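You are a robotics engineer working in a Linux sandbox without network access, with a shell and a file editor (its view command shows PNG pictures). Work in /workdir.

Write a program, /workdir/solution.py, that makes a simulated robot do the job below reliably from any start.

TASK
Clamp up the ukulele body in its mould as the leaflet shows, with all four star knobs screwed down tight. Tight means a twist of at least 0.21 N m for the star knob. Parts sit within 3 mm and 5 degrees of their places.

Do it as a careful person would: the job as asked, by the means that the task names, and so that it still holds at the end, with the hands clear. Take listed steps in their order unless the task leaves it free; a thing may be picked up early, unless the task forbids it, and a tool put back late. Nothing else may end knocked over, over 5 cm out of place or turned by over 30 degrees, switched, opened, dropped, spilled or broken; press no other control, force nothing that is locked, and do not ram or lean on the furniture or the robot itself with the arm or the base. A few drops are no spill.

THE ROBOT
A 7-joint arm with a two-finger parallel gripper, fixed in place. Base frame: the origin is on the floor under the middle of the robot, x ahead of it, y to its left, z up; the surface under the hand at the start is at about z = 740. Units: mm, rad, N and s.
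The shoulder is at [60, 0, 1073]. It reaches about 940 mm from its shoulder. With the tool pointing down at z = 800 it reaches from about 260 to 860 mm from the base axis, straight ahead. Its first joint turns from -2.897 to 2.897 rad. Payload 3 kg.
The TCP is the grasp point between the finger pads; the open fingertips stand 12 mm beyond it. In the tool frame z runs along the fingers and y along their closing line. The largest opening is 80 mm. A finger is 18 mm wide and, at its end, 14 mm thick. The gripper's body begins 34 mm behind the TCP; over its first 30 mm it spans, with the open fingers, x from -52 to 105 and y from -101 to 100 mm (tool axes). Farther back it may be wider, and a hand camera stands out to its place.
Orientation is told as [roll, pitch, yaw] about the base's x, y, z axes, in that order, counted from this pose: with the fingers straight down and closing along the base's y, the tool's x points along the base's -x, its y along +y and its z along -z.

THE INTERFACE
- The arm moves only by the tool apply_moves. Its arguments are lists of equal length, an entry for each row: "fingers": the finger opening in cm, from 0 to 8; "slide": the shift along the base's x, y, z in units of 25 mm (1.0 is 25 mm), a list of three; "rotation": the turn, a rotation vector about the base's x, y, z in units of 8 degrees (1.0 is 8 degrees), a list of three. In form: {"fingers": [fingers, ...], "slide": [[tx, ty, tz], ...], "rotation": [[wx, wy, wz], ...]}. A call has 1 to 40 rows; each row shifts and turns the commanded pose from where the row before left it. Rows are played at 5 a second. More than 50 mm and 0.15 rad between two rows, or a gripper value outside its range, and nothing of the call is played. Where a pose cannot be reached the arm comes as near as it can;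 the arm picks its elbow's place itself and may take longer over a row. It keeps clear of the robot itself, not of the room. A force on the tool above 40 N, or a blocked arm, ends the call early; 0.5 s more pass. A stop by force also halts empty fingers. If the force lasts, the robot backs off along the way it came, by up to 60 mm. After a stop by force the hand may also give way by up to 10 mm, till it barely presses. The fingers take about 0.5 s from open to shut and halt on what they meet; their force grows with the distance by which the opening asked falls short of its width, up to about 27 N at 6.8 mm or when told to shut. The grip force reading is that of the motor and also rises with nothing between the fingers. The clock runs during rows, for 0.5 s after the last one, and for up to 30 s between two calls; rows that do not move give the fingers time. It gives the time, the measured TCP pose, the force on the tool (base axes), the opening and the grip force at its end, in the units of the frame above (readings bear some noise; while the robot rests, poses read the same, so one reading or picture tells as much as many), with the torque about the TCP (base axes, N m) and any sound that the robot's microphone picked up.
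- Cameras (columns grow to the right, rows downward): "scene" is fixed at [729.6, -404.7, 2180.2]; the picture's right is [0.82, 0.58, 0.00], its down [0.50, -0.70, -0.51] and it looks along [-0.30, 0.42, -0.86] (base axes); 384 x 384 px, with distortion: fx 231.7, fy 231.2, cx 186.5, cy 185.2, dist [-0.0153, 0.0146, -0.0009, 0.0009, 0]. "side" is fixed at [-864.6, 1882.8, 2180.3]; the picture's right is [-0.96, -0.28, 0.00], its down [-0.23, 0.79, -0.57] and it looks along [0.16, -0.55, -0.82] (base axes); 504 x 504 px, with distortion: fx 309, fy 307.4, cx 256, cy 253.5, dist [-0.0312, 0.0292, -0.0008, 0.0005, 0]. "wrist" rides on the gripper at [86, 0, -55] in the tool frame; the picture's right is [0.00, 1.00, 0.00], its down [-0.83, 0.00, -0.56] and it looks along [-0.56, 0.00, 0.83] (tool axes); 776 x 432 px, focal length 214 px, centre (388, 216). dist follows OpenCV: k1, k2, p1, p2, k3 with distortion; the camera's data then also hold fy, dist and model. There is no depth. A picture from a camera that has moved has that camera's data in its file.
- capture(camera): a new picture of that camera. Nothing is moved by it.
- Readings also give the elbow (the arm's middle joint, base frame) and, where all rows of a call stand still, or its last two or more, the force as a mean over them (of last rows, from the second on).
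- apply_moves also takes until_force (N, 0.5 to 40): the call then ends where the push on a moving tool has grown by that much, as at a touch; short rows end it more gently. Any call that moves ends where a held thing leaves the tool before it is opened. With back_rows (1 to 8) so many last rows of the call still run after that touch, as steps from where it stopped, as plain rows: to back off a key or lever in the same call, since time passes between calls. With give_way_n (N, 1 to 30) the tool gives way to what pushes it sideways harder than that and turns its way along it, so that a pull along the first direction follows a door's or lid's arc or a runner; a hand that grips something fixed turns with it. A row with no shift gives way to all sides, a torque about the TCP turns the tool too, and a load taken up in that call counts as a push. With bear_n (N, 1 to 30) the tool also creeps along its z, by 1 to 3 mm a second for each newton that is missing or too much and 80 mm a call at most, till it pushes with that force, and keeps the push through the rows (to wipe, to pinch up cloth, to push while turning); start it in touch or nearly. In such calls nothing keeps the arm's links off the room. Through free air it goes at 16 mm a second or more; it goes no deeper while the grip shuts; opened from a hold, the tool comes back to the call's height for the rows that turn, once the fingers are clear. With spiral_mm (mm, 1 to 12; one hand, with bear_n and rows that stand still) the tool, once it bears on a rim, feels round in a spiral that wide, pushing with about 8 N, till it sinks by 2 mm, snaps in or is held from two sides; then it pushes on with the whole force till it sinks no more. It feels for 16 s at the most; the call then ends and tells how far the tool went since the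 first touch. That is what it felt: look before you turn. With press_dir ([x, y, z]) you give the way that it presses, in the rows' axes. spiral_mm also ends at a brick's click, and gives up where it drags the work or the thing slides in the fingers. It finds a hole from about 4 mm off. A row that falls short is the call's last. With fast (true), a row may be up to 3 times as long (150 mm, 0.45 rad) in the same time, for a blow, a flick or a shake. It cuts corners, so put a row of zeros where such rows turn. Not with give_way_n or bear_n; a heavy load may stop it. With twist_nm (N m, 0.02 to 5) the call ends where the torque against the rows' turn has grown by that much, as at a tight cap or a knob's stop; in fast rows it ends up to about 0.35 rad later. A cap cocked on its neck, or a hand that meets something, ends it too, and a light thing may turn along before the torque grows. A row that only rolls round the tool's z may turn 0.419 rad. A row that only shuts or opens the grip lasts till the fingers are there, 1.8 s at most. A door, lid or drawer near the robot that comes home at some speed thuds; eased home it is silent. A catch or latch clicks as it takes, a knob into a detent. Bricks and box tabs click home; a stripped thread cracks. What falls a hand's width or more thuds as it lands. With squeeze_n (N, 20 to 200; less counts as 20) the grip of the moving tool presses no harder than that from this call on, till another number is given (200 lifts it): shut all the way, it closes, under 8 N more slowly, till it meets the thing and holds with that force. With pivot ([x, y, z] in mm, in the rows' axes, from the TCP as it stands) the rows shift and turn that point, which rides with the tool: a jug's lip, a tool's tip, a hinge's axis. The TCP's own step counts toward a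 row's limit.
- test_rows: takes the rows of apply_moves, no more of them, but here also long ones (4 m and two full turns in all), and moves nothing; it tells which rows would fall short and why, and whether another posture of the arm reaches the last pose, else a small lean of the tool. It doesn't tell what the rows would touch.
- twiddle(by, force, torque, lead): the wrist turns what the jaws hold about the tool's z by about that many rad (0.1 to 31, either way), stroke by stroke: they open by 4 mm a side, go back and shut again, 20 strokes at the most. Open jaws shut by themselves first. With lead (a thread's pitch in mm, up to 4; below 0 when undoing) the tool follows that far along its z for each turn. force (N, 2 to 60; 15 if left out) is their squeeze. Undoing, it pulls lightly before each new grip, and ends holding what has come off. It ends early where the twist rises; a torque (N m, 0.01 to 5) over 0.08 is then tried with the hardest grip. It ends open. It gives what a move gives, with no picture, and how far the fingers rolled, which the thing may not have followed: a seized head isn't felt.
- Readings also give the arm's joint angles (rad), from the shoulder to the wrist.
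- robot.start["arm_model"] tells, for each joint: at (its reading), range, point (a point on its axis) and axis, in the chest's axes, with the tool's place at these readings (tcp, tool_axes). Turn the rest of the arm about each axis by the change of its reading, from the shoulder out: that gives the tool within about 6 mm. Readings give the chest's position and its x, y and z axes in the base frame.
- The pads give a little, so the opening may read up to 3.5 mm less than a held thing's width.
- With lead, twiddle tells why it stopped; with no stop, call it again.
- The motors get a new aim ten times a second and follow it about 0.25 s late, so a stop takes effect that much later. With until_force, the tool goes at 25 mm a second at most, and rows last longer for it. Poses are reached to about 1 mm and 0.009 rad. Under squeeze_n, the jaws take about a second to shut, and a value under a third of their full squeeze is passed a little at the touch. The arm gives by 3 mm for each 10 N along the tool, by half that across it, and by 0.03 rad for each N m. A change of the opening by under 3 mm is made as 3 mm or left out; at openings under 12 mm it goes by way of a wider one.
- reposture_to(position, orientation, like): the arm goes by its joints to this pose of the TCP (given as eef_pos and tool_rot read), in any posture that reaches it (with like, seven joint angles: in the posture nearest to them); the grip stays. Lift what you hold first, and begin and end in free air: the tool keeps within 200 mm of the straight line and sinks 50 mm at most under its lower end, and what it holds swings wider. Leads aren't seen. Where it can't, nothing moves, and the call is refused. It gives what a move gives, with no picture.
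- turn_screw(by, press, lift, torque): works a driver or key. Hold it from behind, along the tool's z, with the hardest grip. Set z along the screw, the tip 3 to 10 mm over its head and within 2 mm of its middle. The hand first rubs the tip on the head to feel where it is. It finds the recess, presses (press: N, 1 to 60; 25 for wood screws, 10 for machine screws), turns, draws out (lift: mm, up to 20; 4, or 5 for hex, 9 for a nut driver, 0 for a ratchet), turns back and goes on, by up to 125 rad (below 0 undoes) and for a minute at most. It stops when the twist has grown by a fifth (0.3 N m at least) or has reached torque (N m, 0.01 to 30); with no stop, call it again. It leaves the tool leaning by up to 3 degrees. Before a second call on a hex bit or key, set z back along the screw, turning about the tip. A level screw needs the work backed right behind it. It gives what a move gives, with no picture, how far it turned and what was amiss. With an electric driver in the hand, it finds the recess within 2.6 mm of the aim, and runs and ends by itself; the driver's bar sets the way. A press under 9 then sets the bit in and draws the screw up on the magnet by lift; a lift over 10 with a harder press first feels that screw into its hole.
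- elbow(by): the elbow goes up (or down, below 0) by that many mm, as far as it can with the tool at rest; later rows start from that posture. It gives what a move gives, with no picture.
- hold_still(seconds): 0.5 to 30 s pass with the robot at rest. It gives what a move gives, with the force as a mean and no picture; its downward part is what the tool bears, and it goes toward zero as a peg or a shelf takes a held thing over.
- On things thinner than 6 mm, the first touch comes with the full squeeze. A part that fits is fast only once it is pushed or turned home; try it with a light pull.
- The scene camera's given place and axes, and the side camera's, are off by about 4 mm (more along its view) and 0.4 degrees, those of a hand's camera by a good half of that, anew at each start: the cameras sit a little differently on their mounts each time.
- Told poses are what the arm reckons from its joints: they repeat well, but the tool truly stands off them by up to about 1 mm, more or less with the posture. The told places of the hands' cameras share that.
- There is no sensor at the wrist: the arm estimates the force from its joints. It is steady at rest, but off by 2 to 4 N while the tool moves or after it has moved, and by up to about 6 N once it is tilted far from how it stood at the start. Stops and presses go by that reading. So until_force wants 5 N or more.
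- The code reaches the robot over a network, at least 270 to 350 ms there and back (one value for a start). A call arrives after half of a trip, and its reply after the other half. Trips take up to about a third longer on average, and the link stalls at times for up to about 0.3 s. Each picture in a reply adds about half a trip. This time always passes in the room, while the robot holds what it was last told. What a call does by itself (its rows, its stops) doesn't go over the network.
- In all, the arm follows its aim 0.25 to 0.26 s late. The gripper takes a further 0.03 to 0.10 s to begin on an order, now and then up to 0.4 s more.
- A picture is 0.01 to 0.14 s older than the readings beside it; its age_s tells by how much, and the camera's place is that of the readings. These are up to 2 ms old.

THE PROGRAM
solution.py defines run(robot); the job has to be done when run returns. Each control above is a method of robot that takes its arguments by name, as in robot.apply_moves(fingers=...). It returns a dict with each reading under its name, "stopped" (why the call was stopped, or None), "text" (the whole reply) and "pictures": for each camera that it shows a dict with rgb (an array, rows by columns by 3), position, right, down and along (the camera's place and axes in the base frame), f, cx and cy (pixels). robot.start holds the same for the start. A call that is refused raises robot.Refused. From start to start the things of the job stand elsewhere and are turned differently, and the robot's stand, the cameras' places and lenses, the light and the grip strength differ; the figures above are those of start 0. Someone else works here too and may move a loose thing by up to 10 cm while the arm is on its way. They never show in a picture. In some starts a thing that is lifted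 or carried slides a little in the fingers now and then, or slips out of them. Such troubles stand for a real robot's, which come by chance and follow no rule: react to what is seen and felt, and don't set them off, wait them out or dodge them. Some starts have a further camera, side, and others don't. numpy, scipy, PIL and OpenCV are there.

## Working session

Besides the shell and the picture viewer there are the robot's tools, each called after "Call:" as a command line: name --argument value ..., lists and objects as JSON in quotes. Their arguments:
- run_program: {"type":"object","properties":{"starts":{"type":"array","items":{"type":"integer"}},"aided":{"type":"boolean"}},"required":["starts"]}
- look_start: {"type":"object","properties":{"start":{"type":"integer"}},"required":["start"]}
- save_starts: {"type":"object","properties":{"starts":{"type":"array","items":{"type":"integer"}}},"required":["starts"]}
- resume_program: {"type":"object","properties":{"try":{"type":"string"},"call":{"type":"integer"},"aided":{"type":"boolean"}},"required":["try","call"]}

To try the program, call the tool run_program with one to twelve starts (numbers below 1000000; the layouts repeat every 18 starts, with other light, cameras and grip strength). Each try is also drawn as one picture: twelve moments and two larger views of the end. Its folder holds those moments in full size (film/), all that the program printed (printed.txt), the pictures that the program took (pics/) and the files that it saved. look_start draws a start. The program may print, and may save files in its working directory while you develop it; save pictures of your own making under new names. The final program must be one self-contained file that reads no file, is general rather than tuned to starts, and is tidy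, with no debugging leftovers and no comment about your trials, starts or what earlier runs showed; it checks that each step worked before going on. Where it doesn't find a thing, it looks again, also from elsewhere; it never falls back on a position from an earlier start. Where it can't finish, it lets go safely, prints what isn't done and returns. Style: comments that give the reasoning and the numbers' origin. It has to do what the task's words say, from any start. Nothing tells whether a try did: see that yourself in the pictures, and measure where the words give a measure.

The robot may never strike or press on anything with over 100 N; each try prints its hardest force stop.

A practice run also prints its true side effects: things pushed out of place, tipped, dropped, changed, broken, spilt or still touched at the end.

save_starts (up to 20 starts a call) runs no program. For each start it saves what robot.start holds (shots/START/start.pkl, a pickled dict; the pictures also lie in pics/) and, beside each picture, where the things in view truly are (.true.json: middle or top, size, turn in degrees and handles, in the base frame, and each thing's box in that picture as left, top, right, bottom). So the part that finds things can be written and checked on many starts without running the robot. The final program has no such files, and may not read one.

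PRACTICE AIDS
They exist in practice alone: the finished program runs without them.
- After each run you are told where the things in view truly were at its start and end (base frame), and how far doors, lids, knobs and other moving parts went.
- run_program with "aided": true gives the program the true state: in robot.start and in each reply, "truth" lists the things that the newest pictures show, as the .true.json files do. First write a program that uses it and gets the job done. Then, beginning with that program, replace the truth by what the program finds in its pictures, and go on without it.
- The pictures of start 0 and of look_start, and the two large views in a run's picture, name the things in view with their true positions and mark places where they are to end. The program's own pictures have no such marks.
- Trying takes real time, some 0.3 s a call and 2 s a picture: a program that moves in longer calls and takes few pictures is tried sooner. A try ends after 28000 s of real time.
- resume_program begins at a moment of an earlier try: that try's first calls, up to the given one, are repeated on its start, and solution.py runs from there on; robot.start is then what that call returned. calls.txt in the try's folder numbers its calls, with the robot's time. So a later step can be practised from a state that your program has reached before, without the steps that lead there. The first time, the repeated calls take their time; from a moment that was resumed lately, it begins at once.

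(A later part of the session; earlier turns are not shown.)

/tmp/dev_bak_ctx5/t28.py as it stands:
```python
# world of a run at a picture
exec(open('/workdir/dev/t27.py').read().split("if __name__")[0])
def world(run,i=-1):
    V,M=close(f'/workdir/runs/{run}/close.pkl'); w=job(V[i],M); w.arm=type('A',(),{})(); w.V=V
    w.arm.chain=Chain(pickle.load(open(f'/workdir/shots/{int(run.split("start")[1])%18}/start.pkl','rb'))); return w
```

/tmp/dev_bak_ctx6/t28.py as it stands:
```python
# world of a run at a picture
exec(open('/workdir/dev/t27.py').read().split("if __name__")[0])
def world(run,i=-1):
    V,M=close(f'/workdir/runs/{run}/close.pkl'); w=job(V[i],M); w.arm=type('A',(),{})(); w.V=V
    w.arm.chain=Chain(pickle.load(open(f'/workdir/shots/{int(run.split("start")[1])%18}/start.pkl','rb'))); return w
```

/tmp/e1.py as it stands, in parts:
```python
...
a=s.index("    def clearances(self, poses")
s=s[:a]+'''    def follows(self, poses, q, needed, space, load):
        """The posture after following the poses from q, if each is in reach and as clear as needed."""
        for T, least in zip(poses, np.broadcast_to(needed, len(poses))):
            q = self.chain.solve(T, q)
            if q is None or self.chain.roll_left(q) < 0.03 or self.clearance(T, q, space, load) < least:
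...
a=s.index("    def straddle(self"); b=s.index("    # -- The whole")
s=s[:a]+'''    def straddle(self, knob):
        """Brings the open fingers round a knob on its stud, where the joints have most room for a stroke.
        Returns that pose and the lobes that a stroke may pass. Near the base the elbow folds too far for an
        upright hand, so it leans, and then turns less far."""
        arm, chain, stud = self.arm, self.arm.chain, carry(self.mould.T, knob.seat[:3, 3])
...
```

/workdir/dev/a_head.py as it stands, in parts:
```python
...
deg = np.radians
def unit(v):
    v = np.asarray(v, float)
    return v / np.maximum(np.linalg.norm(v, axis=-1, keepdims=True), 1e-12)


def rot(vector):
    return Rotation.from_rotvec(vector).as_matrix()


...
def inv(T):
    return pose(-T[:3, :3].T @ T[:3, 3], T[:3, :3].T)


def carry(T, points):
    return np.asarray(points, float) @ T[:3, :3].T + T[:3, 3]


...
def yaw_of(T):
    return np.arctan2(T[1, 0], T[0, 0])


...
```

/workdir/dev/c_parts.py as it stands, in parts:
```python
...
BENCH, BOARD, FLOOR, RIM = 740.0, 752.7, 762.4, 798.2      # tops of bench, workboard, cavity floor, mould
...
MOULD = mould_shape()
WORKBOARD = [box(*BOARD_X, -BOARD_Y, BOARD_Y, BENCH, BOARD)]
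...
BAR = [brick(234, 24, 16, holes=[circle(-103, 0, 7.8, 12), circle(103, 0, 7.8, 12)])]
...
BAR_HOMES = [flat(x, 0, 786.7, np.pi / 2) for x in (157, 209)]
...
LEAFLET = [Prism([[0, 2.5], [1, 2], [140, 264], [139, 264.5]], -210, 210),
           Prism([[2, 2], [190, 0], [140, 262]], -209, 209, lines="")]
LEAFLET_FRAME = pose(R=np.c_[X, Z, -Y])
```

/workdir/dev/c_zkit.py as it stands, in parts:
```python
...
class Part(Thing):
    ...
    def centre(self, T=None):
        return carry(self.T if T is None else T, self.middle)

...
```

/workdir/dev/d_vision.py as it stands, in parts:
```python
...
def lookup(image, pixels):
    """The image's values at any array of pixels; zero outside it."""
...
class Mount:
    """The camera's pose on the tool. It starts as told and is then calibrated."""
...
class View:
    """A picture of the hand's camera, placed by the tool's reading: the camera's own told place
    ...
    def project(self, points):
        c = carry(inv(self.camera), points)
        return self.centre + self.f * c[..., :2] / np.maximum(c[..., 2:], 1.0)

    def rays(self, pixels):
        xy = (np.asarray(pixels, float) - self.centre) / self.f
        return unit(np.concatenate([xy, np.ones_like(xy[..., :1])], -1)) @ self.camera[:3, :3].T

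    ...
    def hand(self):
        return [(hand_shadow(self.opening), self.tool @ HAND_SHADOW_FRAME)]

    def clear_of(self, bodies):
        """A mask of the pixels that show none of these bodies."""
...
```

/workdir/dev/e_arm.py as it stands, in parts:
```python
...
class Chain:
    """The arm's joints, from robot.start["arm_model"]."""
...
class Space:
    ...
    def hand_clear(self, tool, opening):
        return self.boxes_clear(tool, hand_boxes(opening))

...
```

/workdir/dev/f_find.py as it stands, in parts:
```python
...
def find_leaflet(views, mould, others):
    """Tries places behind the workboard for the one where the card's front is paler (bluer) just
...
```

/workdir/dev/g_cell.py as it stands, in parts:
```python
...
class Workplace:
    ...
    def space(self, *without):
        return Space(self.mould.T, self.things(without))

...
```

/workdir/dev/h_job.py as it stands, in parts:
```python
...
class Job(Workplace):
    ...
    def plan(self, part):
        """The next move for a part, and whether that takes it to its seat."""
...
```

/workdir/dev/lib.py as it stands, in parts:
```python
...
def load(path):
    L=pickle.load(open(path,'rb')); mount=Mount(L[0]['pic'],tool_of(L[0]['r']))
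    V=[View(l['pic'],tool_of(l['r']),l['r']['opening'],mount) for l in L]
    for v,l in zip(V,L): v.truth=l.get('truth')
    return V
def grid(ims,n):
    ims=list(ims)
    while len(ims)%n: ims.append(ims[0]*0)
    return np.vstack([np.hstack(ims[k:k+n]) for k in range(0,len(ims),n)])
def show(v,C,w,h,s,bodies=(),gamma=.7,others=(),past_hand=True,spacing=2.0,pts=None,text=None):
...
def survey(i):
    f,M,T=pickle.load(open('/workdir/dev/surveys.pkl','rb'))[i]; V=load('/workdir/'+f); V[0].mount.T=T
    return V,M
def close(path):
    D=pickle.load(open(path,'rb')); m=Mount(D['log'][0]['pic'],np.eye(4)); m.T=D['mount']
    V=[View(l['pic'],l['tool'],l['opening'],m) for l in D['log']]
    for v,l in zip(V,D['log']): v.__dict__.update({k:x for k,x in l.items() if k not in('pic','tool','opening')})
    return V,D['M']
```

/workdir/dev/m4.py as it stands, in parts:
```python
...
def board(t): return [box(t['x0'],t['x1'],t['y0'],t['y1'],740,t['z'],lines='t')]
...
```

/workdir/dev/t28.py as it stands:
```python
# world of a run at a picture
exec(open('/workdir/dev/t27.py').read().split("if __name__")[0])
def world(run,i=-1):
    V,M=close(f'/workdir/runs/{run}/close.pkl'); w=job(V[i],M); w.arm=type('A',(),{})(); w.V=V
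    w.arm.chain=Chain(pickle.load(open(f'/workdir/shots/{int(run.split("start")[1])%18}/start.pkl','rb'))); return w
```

```bash
cd /workdir; cat > dev/t43.py <<'E'
exec(open('/workdir/dev/lib.py').read())
V,M=close('/workdir/runs/029_start7/close.pkl')
ims=[]
for i in (1,2,165,181):
    v=V[i-1]; c=v.eye+100*v.rays(np.array([388,200.]))
    ims.append(show(v,c,776,400,1,[(LEAFLET,V[165].leaflet),(WORKBOARD,M)],text=i,gamma=.8,spacing=5))
cv2.imwrite('/workdir/v/a.png',grid(ims,2))
E
python3 dev/t43.py
```

```text
(no output)
```

View /workdir/v/a.png

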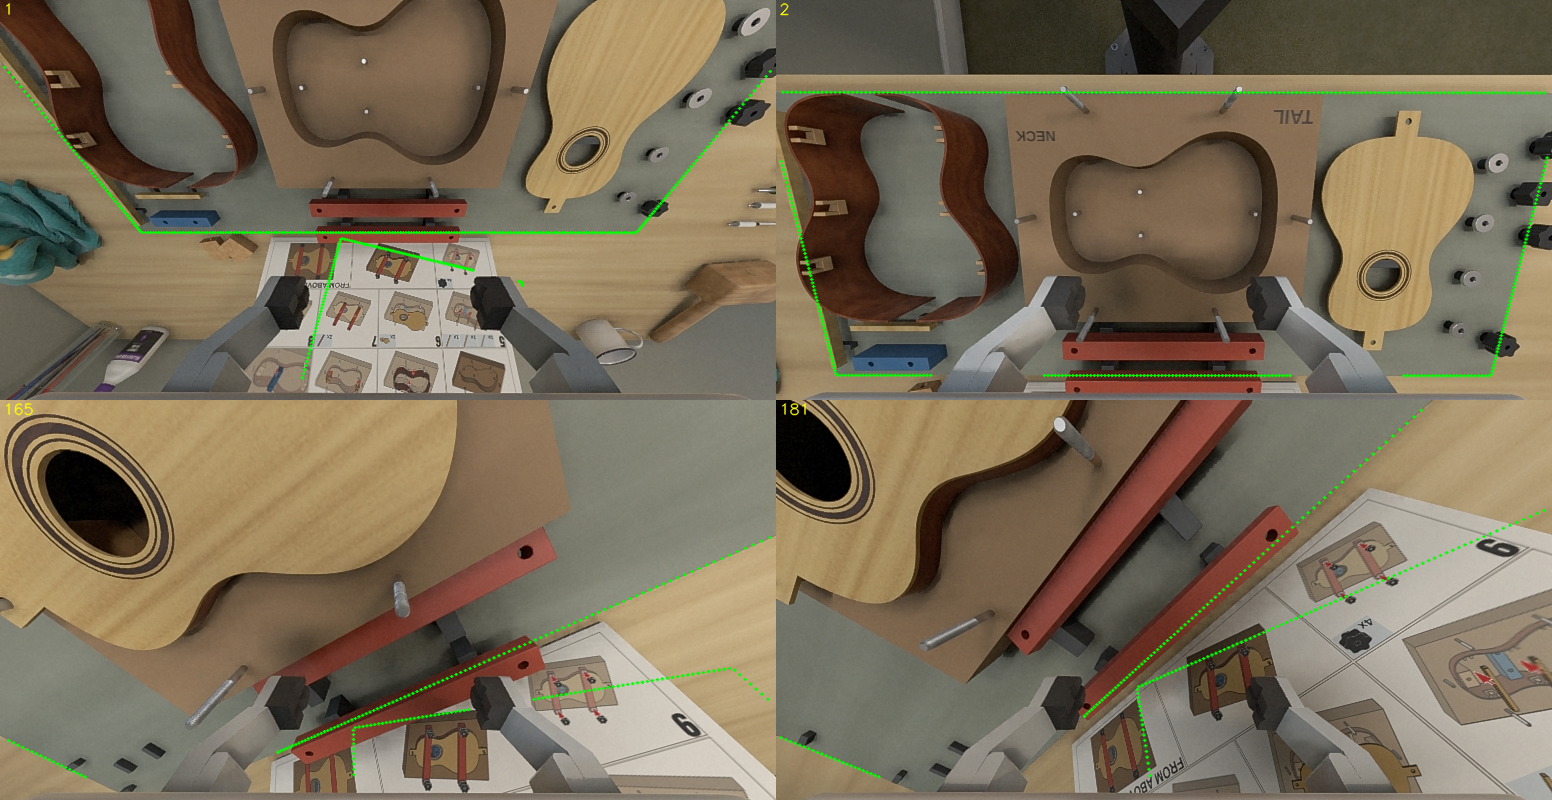

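```bash
cd /workdir; ls runs; cat > dev/t44.py <<'E'
exec(open('/workdir/dev/lib.py').read())
out=[]
for f in sorted(glob.glob('/workdir/runs/*/close.pkl')):
    try: V,M=close(f)
    except Exception as e: print(f,'ERR',e); continue
    if len(V)<7: continue
    t=inv(M)@V[0].tool
    if np.linalg.norm(t[:3,3]-[70,0,1010])>5: continue
    # survey views
    S=[v for v in V[:6] if np.linalg.norm((inv(M)@v.tool)[:2,3])<75 and (inv(M)@v.tool)[2,3]>925]
    st=int(f.split('start')[1].split('/')[0].split('_')[0])
    T=find_leaflet([S[0],S[-1]],M,[(BAR,M@p) for p in BAR_HOMES])
    L=None if T is None else inv(M)@T@inv(LEAFLET_FRAME)
    print(f[14:-10],st%18,len(S),None if L is None else (L[:2,3].round(),round(np.degrees(yaw_of(L)),1)),flush=True)
    out.append((f[14:-10],st,M,V[0].mount.T,[dict(pic=v.pic if hasattr(v,'pic') else dict(rgb=v.rgb,f=v.f,cx=v.centre[0],cy=v.centre[1]),tool=v.tool,opening=v.opening) for v in S]))
pickle.dump(out,open('/workdir/dev/surv2.pkl','wb'))
E
python3 dev/t44.py; python3 -c "
import pickle
print(len(pickle.load(open('/workdir/dev/surveys.pkl','rb')))); print(pickle.load(open('/workdir/dev/leaflets.pkl','rb')).__class__)"
```

```text
002_start0
003_start0
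004_start0
005_start0
006_start0
008_start0
009_start13
009_start4
009_start7
010_start0
010_start1
010_start10
010_start11
010_start12
010_start14
010_start2
010_start3
010_start5
010_start6
010_start8
010_start9
011_start15
011_start16
011_start17
012_start1
012_start12
012_start8
013_start12
014_start12
014_start5
015_start12
016_start12
017_start12
017_start6
018_start15
018_start6
019_start15
020_start15
021_start15
022_start0
022_start6
023_start13
023_start4
024_start11
024_start13
024_start2
024_start4
025_start0
025_start10
025_start11
025_start8
026_start18
026_start28
027_start18
027_start28
028_start13
028_start7
029_start13
029_start7
/workdir/runs/012_start1/close.pkl ERR 'tool'
/workdir/runs/012_start12/close.pkl ERR 'tool'
/workdir/runs/012_start8/close.pkl ERR 'tool'
/workdir/runs/013_start12/close.pkl ERR 'tool'
017_start12 12 6 (array([310.,   2.]), np.float64(1.0))
017_start6 6 6 (array([292.,  44.]), np.float64(4.1))
018_start15 15 6 (array([294.,  72.]), np.float64(-6.9))
018_start6 6 6 (array([292.,  43.]), np.float64(4.1))
022_start6 6 6 (array([292.,  44.]), np.float64(4.1))
023_start13 13 6 (array([304.,   7.]), np.float64(2.1))
023_start4 4 6 (array([288.,  51.]), np.float64(-1.9))
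024_start11 11 6 (array([283.,   8.]), np.float64(-4.8))
024_start13 13 6 (array([304.,   7.]), np.float64(2.1))
024_start4 4 6 (array([288.,  51.]), np.float64(-2.0))
025_start10 10 6 (array([311.,  44.]), np.float64(-6.7))
025_start11 11 6 (array([280.,   4.]), np.float64(-3.6))
026_start28 10 6 (array([311.,  44.]), np.float64(-6.7))
027_start28 10 6 (array([311.,  44.]), np.float64(-6.7))
028_start13 13 6 (array([304.,   7.]), np.float64(2.1))
028_start7 7 6 (array([320., 107.]), np.float64(-18.0))
029_start13 13 6 (array([304.,   8.]), np.float64(2.1))
029_start7 7 6 (array([320., 107.]), np.float64(-18.1))
18
<class 'dict'>
```

```bash
cd /workdir; cat > dev/t45.py <<'E'
exec(open('/workdir/dev/lib.py').read())
SV=pickle.load(open('/workdir/dev/surveys.pkl','rb'))
def surveys():
    for i,(f,M,T) in enumerate(SV):
        V,M=survey(i); yield f[5:].split('/')[0],V,M
    seen=set()
    for name,st,M,T,L in pickle.load(open('/workdir/dev/surv2.pkl','rb')):
        if st in seen: continue
        seen.add(st); m=Mount.__new__(Mount); m.T=T
        yield name,[View(l['pic'],l['tool'],l['opening'],m) for l in L],M
if __name__=='__main__':
    ims=[]
    for name,V,M in surveys():
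        print(name,[ (inv(M)@v.tool)[:3,3].round().tolist() for v in V][:8], len(V)) if len(ims) in (0,20) else 0
        ims.append(0)
E
python3 dev/t45.py
```

```text
Traceback (most recent call last):
  File "/workdir/dev/t45.py", line 13, in <module>
    for name,V,M in surveys():
                    ~~~~~~~^^
  File "/workdir/dev/t45.py", line 4, in surveys
    for i,(f,M,T) in enumerate(SV):
          ^^^^^^^
TypeError: cannot unpack non-iterable int object
```

```bash
cd /workdir; sed -i 's/for i,(f,M,T) in enumerate(SV):/for i,(f,M,T) in sorted(SV.items()):/' dev/t45.py; python3 dev/t45.py; python3 - <<'E'
import pickle,numpy as np
d=pickle.load(open('/workdir/dev/leaflets.pkl','rb')); print({k:(v if not hasattr(v,'shape') else v.shape) for k,v in list(d.items())[:3]})
print({k:v[0] for k,v in pickle.load(open('/workdir/dev/surveys.pkl','rb')).items()})
E
grep -l "find_leaflet" dev/t*.py
```

```text
010_start0 [[17.0, -213.0, 1046.0], [26.0, 0.0, 1051.0], [26.0, -1.0, 923.0], [12.0, -36.0, 922.0], [41.0, 49.0, 921.0], [106.0, 151.0, 944.0], [105.0, -150.0, 944.0], [66.0, -280.0, 942.0]] 15
018_start15 [[71.0, 4.0, 1011.0], [22.0, 3.0, 931.0], [2.0, 4.0, 931.0], [2.0, 4.0, 931.0], [1.0, 4.0, 931.0], [2.0, 3.0, 931.0]] 6
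{0: (4, 4), 1: (4, 4), 2: (4, 4)}
{0: 'runs/010_start0/scan.pkl', 1: 'runs/010_start1/scan.pkl', 2: 'runs/010_start2/scan.pkl', 3: 'runs/010_start3/scan.pkl', 4: 'runs/009_start4/scan.pkl', 5: 'runs/010_start5/scan.pkl', 6: 'runs/010_start6/scan.pkl', 7: 'runs/009_start7/scan.pkl', 8: 'runs/010_start8/scan.pkl', 9: 'runs/010_start9/scan.pkl', 10: 'runs/010_start10/scan.pkl', 11: 'runs/010_start11/scan.pkl', 12: 'runs/010_start12/scan.pkl', 13: 'runs/009_start13/scan.pkl', 14: 'runs/010_start14/scan.pkl', 15: 'runs/011_start15/scan.pkl', 16: 'runs/011_start16/scan.pkl', 17: 'runs/011_start17/scan.pkl'}
dev/t3.py
dev/t44.py
```

```bash
cd /workdir; cat dev/t3.py | head -20; cat > /tmp/a.py <<'E'
exec(open('/workdir/dev/lib.py').read())
d=pickle.load(open('/workdir/dev/leaflets.pkl','rb'))
for k,T in d.items():
    V,M=survey(k); 
    L=T@inv(LEAFLET_FRAME)
    if L[2,3]>0 and abs(L[0,3]-300)<200 and abs(L[1,3])<300 and False: pass
    A=inv(M)@L
    print(k,L[:3,3].round(),A[:3,3].round(),round(np.degrees(yaw_of(A)),1))
E
python3 /tmp/a.py
```

```text
exec(open('/workdir/dev/lib.py').read().replace("open(_f).read()","open(_f).read().replace('    if found is not None:','    print(round(best,2),end=\" \")\\n    if found is not None:')"))
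import time
out={}
for i in range(18):
    V,M=survey(i); t=time.time()
    bars=[(BAR,M@flat(x,0,786.7,np.pi/2)) for x in (157,209)]
    L=find_leaflet([V[5],V[6]],M,bars); F=inv(M)@L@inv(LEAFLET_FRAME); out[i]=L
    a=yaw_of(F); print(i,np.degrees(a).round(1),carry(F,[93,0,0])[:2].round(),[round(F[0,3]-(y-F[1,3])*np.tan(a)) for y in(-110,0,110)],f'{time.time()-t:.1f}s')
pickle.dump(out,open('dev/leaflets.pkl','wb'))
0 [742. 110. 741.] [315.  90. 741.] -10.3
1 [517. 567. 741.] [288.  15. 741.] 1.1
2 [624. 510. 741.] [274.  -1. 741.] -1.6
3 [734. 143. 741.] [306.  73. 741.] 4.1
4 [867.  72. 740.] [289.  51. 740.] -2.1
5 [553. 558. 740.] [307.  34. 740.] 10.3
6 [607. 624. 741.] [292.  41. 741.] 4.0
7 [511. 520. 741.] [251. -14. 741.] 0.1
8 [686. 175. 740.] [258. 104. 740.] -1.0
9 [554. 590. 740.] [281.  55. 740.] -1.1
10 [513. 605. 741.] [313.  44. 741.] -6.7
11 [590. 552. 741.] [279.   3. 741.] -3.3
12 [740. -28. 742.] [311.   3. 742.] 1.2
13 [931.  25. 741.] [303.   6. 741.] 2.3
14 [793. 124. 741.] [265.  54. 741.] -2.0
15 [552. 613. 740.] [296.  73. 740.] -7.1
16 [782.  59. 740.] [304. -12. 740.] 5.2
17 [791. 156. 740.] [313.  36. 740.] -4.6
```

```bash
cd /workdir; cat > dev/t46.py <<'E'
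exec(open('/workdir/dev/t45.py').read().split("if __name__")[0])
REF=pickle.load(open('/workdir/dev/leaflets.pkl','rb'))
ims=[]
for name,V,M in surveys():
    if len(V)!=6: continue
    st=int(name.split('start')[1])%18
    for v in (V[0],V[-1]):
        c=v.eye+100*v.rays(np.array([388,290.]))
        ims.append(show(v,c,500,280,1,[(LEAFLET,REF[st])],text=name,gamma=1,spacing=12))
cv2.imwrite('/workdir/v/a.png',grid(ims,4))
E
python3 dev/t46.py
```

```text
(no output)
```

View /workdir/v/a.png

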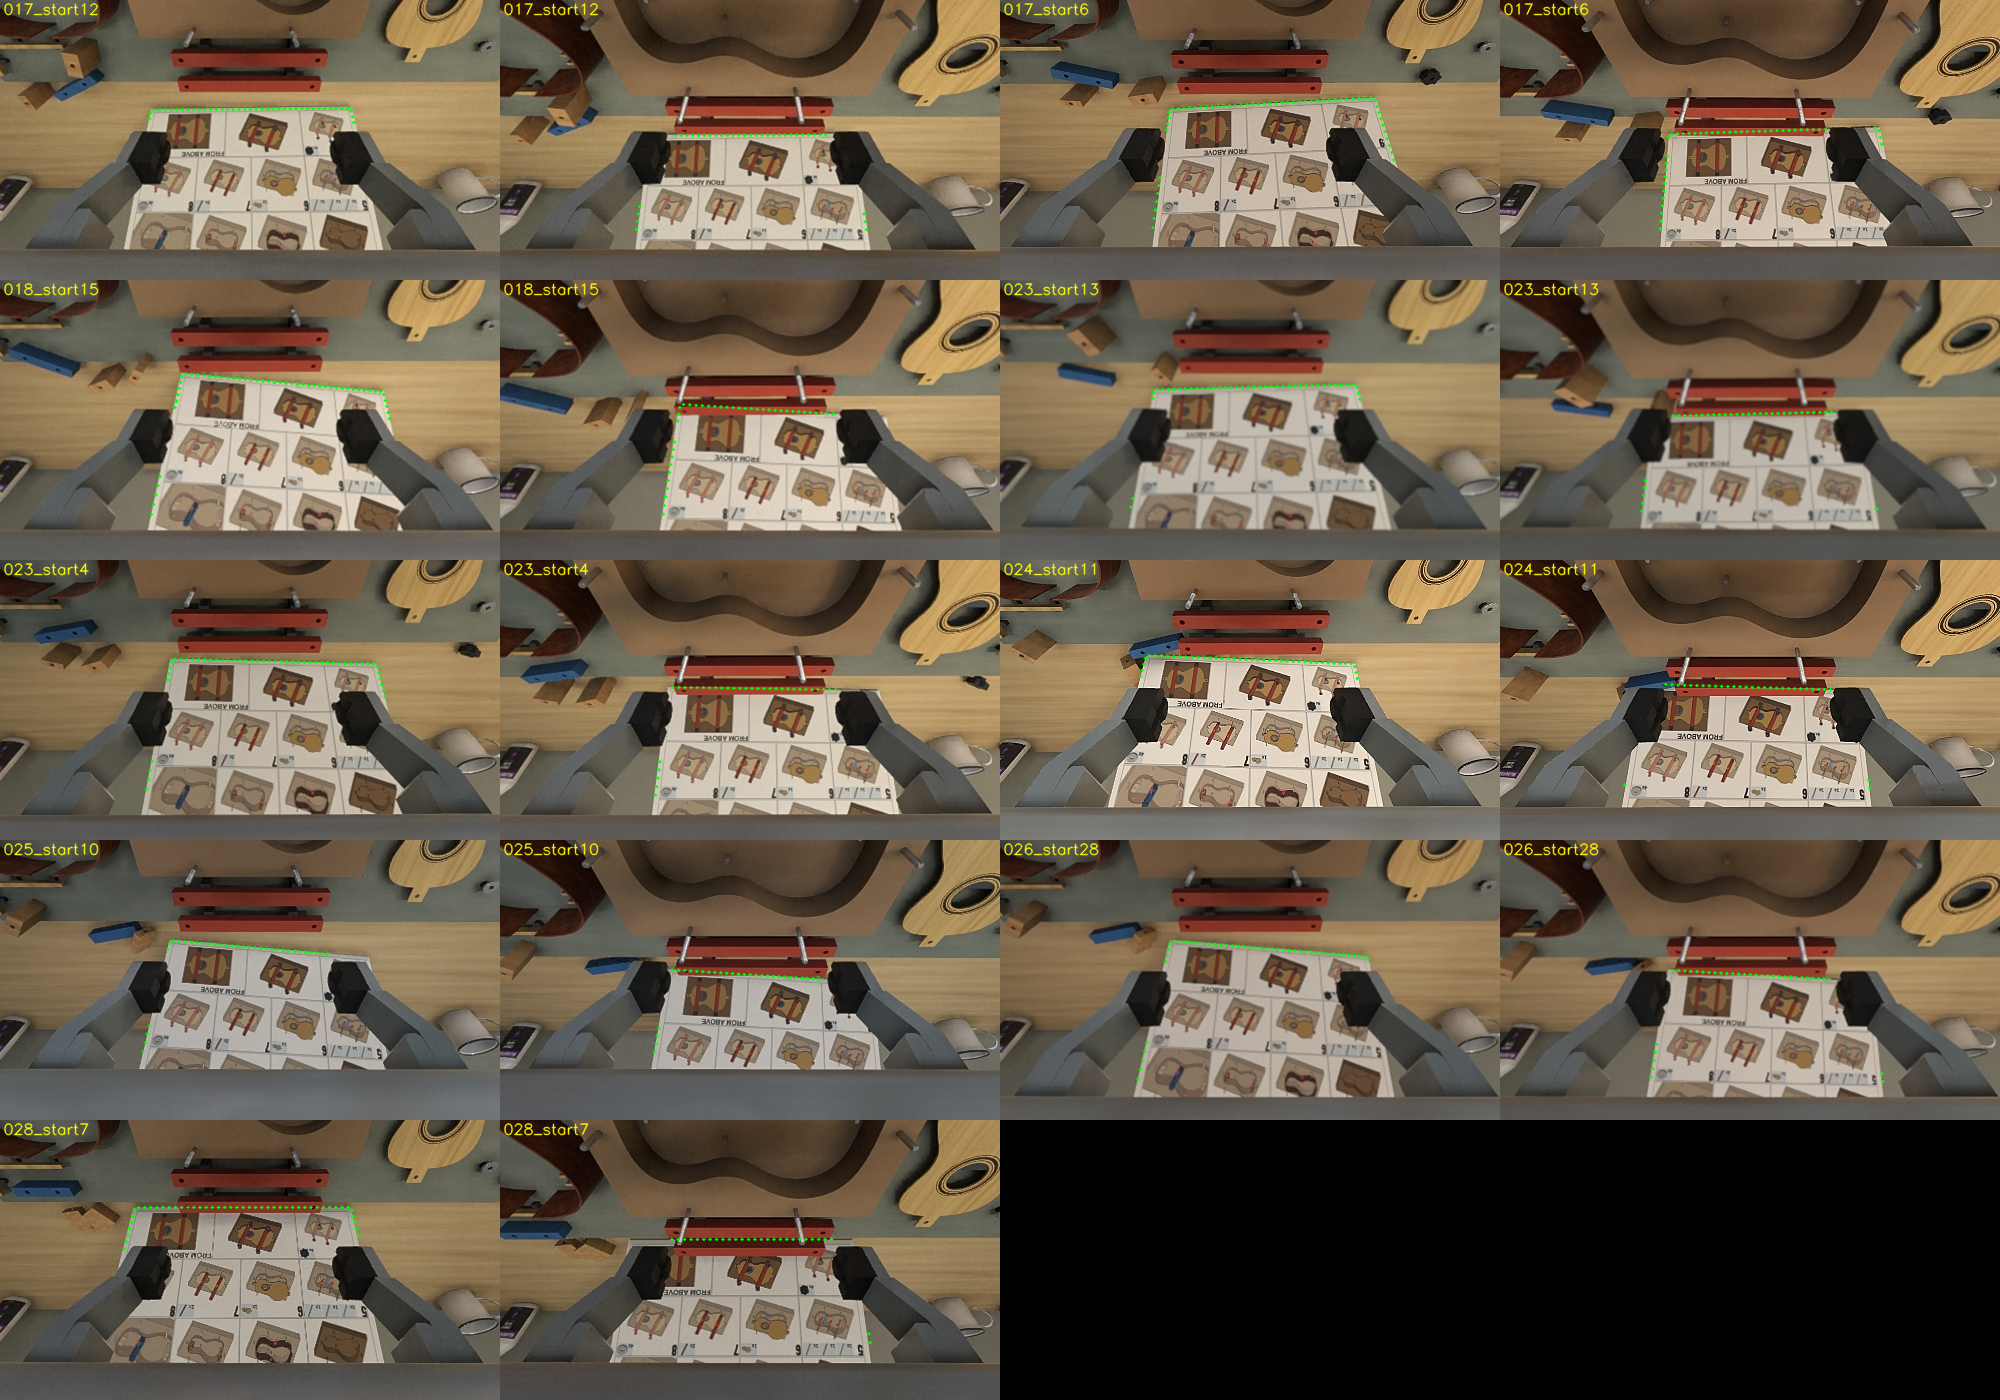

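```bash
cd /workdir; cat > dev/t46.py <<'E'
exec(open('/workdir/dev/t45.py').read().split("if __name__")[0])
REF=pickle.load(open('/workdir/dev/leaflets.pkl','rb'))
def scores(views, mould, others):
    up = unit([139, 0, 262])
    flank = np.linspace(10, 280, 12)[:, None] * up
    border = np.vstack([np.linspace(-200, 200, 16)[:, None] * Y, flank + 210 * Y, flank - 210 * Y]) + 2.5 * Z
    inwards = np.repeat([up, -Y, Y], [16, 12, 12], 0)
    spots = np.array([(x, y, BENCH) for x in range(190, 440, 6) for y in range(-220, 260, 8)])
    masks = [view.clear_of(view.hand() + others) for view in views]
    out=[]
    for yaw in deg(np.arange(-30, 31, 2)):
        total, count = 0, 0
        for view, mask in zip(views, masks):
            inner, outer = (view.project(carry(mould, spots[:, None] + (border + by * inwards) @ rot(Z * yaw).T))
                            for by in (5, -7))
            seen = lookup(mask, inner) * lookup(mask, outer)
            step = lookup(view.image[..., 2], inner) - lookup(view.image[..., 2], outer)
            total, count = total + np.sum(np.tanh(step / 60) * seen, 1), count + seen.sum(1)
        out.append(np.c_[total / (count + 15),spots[:,:2],np.full(len(spots),np.degrees(yaw))])
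    return np.vstack(out)
ims=[]
for name,V,M in surveys():
    if len(V)!=6: continue
    st=int(name.split('start')[1])%18
    A=inv(M)@REF[st]@inv(LEAFLET_FRAME); r=np.r_[A[:2,3],np.degrees(yaw_of(A))]
    s=''
    for vs in ([V[0],V[-1]],V,[V[0]]+V[2:5]):
        t=time.time(); S=scores(vs,M,[(BAR,M@p) for p in BAR_HOMES]+[(MOULD[:1],M)]); near=(np.abs(S[:,1:]-r)<[20,25,6]).all(1)
        s+=f' | {S[near,0].max():.2f} {S[~near,0].max():.2f} {time.time()-t:.0f}s'
    print(name,s)
    if st in (7,11):
      for v in V[2:5]:
        c=v.eye+100*v.rays(np.array([388,216.]))
        ims.append(show(v,c,660,400,.85,[(LEAFLET,REF[st])],text=name,gamma=1,spacing=12))
cv2.imwrite('/workdir/v/a.png',grid(ims,3))
E
python3 dev/t46.py
```

```text
017_start12  | 0.47 0.35 2s | 0.71 0.53 6s | 0.71 0.54 4s
017_start6  | 0.57 0.39 2s | 0.68 0.50 6s | 0.66 0.51 4s
018_start15  | 0.51 0.35 2s | 0.66 0.50 6s | 0.65 0.49 4s
023_start13  | 0.48 0.35 2s | 0.67 0.53 5s | 0.66 0.55 4s
023_start4  | 0.51 0.38 2s | 0.65 0.53 7s | 0.64 0.52 4s
024_start11  | 0.40 0.30 2s | 0.48 0.46 6s | 0.48 0.45 4s
025_start10  | 0.48 0.40 2s | 0.71 0.54 6s | 0.70 0.54 4s
026_start28  | 0.52 0.35 2s | 0.72 0.52 5s | 0.71 0.52 4s
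028_start7  | 0.31 0.30 2s | 0.46 0.40 7s | 0.46 0.40 4s
```

View /workdir/v/a.png

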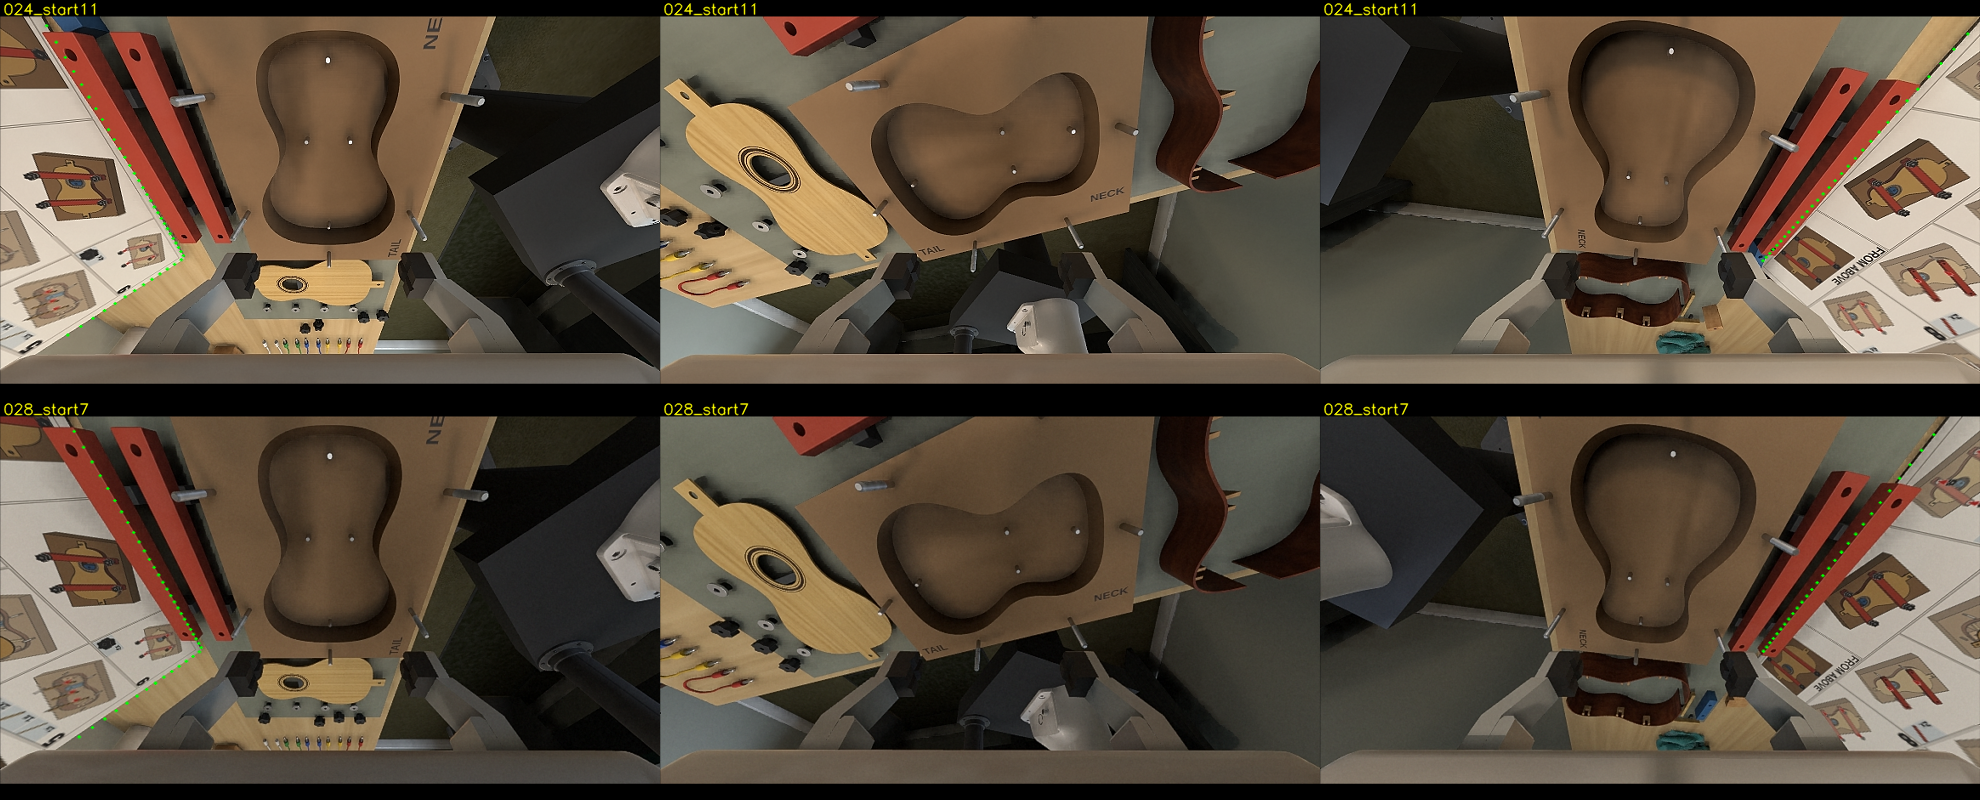

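```bash
cd /workdir; cat > dev/t47.py <<'E'
exec(open('/workdir/dev/t46.py').read().split("ims=[]")[0])
for i in range(18):
    V,M=survey(i)
    if i==0: print(inv(M)@V[5].tool,inv(M)@V[6].tool)
    A=inv(M)@REF[i]@inv(LEAFLET_FRAME); r=np.r_[A[:2,3],np.degrees(yaw_of(A))]
    s=''
    for vs in ([V[5],V[6]],):
        t=time.time(); S=scores(vs,M,[(BAR,M@p) for p in BAR_HOMES]); near=(np.abs(S[:,1:]-r)<[20,25,6]).all(1)
        far=~(np.abs(S[:,1:]-r)<[20,250,6]).all(1)
        s+=f' | {S[near,0].max():.2f} {S[~near,0].max():.2f} {S[far,0].max():.2f}'
    print(i,s,end=';')
E
python3 dev/t47.py
```

```text
[[ -1.    -0.01   0.   105.57]
 [ -0.01   1.     0.   150.91]
 [ -0.     0.    -1.   944.3 ]
 [  0.     0.     0.     1.  ]] [[  -1.      0.      0.01  104.87]
 [   0.      1.      0.01 -150.29]
 [  -0.01    0.01   -1.    944.3 ]
 [   0.      0.      0.      1.  ]]
0  | 0.65 0.42 0.39;1  | 0.66 0.39 0.39;2  | 0.63 0.41 0.41;3  | 0.64 0.38 0.37;4  | 0.65 0.43 0.40;5  | 0.64 0.36 0.35;6  | 0.64 0.39 0.39;7  | 0.55 0.39 0.39;8  | 0.57 0.37 0.37;9  | 0.61 0.38 0.38;10  | 0.69 0.39 0.39;11  | 0.59 0.40 0.40;12  | 0.68 0.36 0.35;13  | 0.66 0.37 0.37;14  | 0.60 0.39 0.39;15  | 0.65 0.41 0.41;16  | 0.67 0.39 0.39;17  | 0.67 0.40 0.40;
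```

```bash
cd /workdir; cat dev/t27.py | head -20; cat > dev/t48.py <<'E'
exec(open('/workdir/dev/t28.py').read())
REF=pickle.load(open('/workdir/dev/leaflets.pkl','rb'))
for i in (7,8,14,2,11):
    V,M=survey(i); w=world('029_start7',140); old=w.mould.T
    w.arm.chain=Chain(pickle.load(open(f'/workdir/shots/{i}/start.pkl','rb')))
    w.mould.T=w.board.T=w.rests.T=M; w.leaflet.T=REF[i]
    for k,p in enumerate(w.parts):
        p.T=M@p.seat if k<10 else None if p.home is None else M@p.home; p.done=k<10
    p=w.parts[10]; t=time.time()
    print(i,w.space(p).hand_clear(p.T@p.grips[0].T,32))
    try: m,last=w.plan(p); print((inv(M)@m.start@m.grip.T)[:3],m.grip.askew,time.time()-t)
    except Missing as e: print(e)
E
python3 dev/t48.py; grep "plan clamp" runs/025_start8/log.txt runs/024_start2/log.txt
```

```text
# all in-hand pictures: prior fit vs best alternative
exec(open('/workdir/dev/lib.py').read())
cv2.setNumThreads(1)
def job(v,M):
    w=Job.__new__(Job); w.mould=Thing('m',MOULD,M,done=True); w.board=Thing('b',WORKBOARD,M,screen=[box(*BOARD_X,-BOARD_Y,BOARD_Y,BENCH,BOARD-2)],done=True); w.rests=Thing('r',RESTS,M,screen=[]); w.leaflet=Thing('l',LEAFLET,v.leaflet); w.parts=K; w.load=None
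    for p,(T,H) in zip(K,v.parts):
        p.T,p.held=T,H; p.done=v.done[K.index(p)]
        if H is not None: w.load=p
    return w
K=kit()
if __name__=='__main__':
  for run in sys.argv[1:]:
    V,M=close(f'/workdir/runs/{run}/close.pkl')
    for i,v in enumerate(V):
        w=job(v,M); part=w.load
        if part is None or part.shape is KNOB: continue
        tool=v.tool; others=w.screens(v,part); T0=tool@part.held
        rated=lambda T: fit([v],part.shape,T,(2,.4,2,.03,.06,.03),others,(6,4,2.5,1.5),1.5,tool[:3,:3])
        T,s=rated(T0); s0=borne_out([v],part.shape,T0,others,1.5)
        if s>=.85: continue
7 -5.0
plan clamp bar stops None cost 4.41494358208154 grip [-1.44  1.18  5.71] [ 0.27  0.95 -0.17] tilt [19.21 19.21]
[[ -0.22  -0.95   0.24 207.82]
 [ -0.94   0.27   0.23  -1.44]
 [ -0.28  -0.17  -0.94 792.41]] True 20.038466453552246
8 -5.0
plan clamp bar stops None cost 3.371346860735674 grip [-0.1   0.82  5.94] [ 0.05  0.99 -0.14] tilt [8. 8.]
[[ -0.05  -0.99   0.14 208.18]
 [ -1.     0.05   0.02  -0.1 ]
 [ -0.02  -0.14  -0.99 792.64]] True 13.30314588546753
14 -0.036144995231479626
plan clamp bar stops 1 cost 6.4507787376807535 grip [15.  0. 11.] [0. 1. 0.] tilt [0. 0.]
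[[ -0.   -1.    0.  209. ]
 [ -1.    0.    0.   15. ]
 [ -0.    0.   -1.  797.7]] False 1.986678123474121
2 9.346673914948644
plan clamp bar stops 0 cost 2.0692837004971096 grip [0.  0.  7.5] [0. 1. 0.] tilt [0. 0.]
[[  0.   -1.    0.  209. ]
 [ -1.    0.    0.   -0. ]
 [  0.    0.   -1.  794.2]] False 0.09068155288696289
11 13.252826232294506
plan clamp bar stops 0 cost 1.9708766524198431 grip [0.  0.  7.5] [0. 1. 0.] tilt [0. 0.]
[[ -0.   -1.    0.  209. ]
 [ -1.   -0.    0.    0. ]
 [ -0.    0.   -1.  794.2]] False 0.09456849098205566
runs/025_start8/log.txt:[63 c271 562s] plan clamp bar stops 0 cost 2.53 grip [0.  0.  7.5] [0. 1. 0.] tilt [0. 0.]
runs/025_start8/log.txt:[67 c290 598s] plan clamp bar stops None cost 3.71 grip [1.16 0.79 5.84] [-0.13  0.98 -0.14] tilt [14.42 14.42]
runs/025_start8/log.txt:[75 c321 660s] plan clamp bar stops 1 cost 5.08 grip [-0.  0. 11.] [-0. -1. -0.] tilt [2.05 0.  ]
runs/025_start8/log.txt:[78 c338 676s] plan clamp bar stops 0 cost 2.45 grip [0.  0.  7.5] [0. 1. 0.] tilt [0.28 0.  ]
runs/024_start2/log.txt:[72 c331 476s] plan clamp bar stops 0 cost 2.58 grip [0.  0.  7.5] [0. 1. 0.] tilt [0. 0.]
runs/024_start2/log.txt:[76 c350 495s] plan clamp bar stops 0 cost 1.58 grip [0.  0.  7.5] [0. 1. 0.] tilt [0. 0.]
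```

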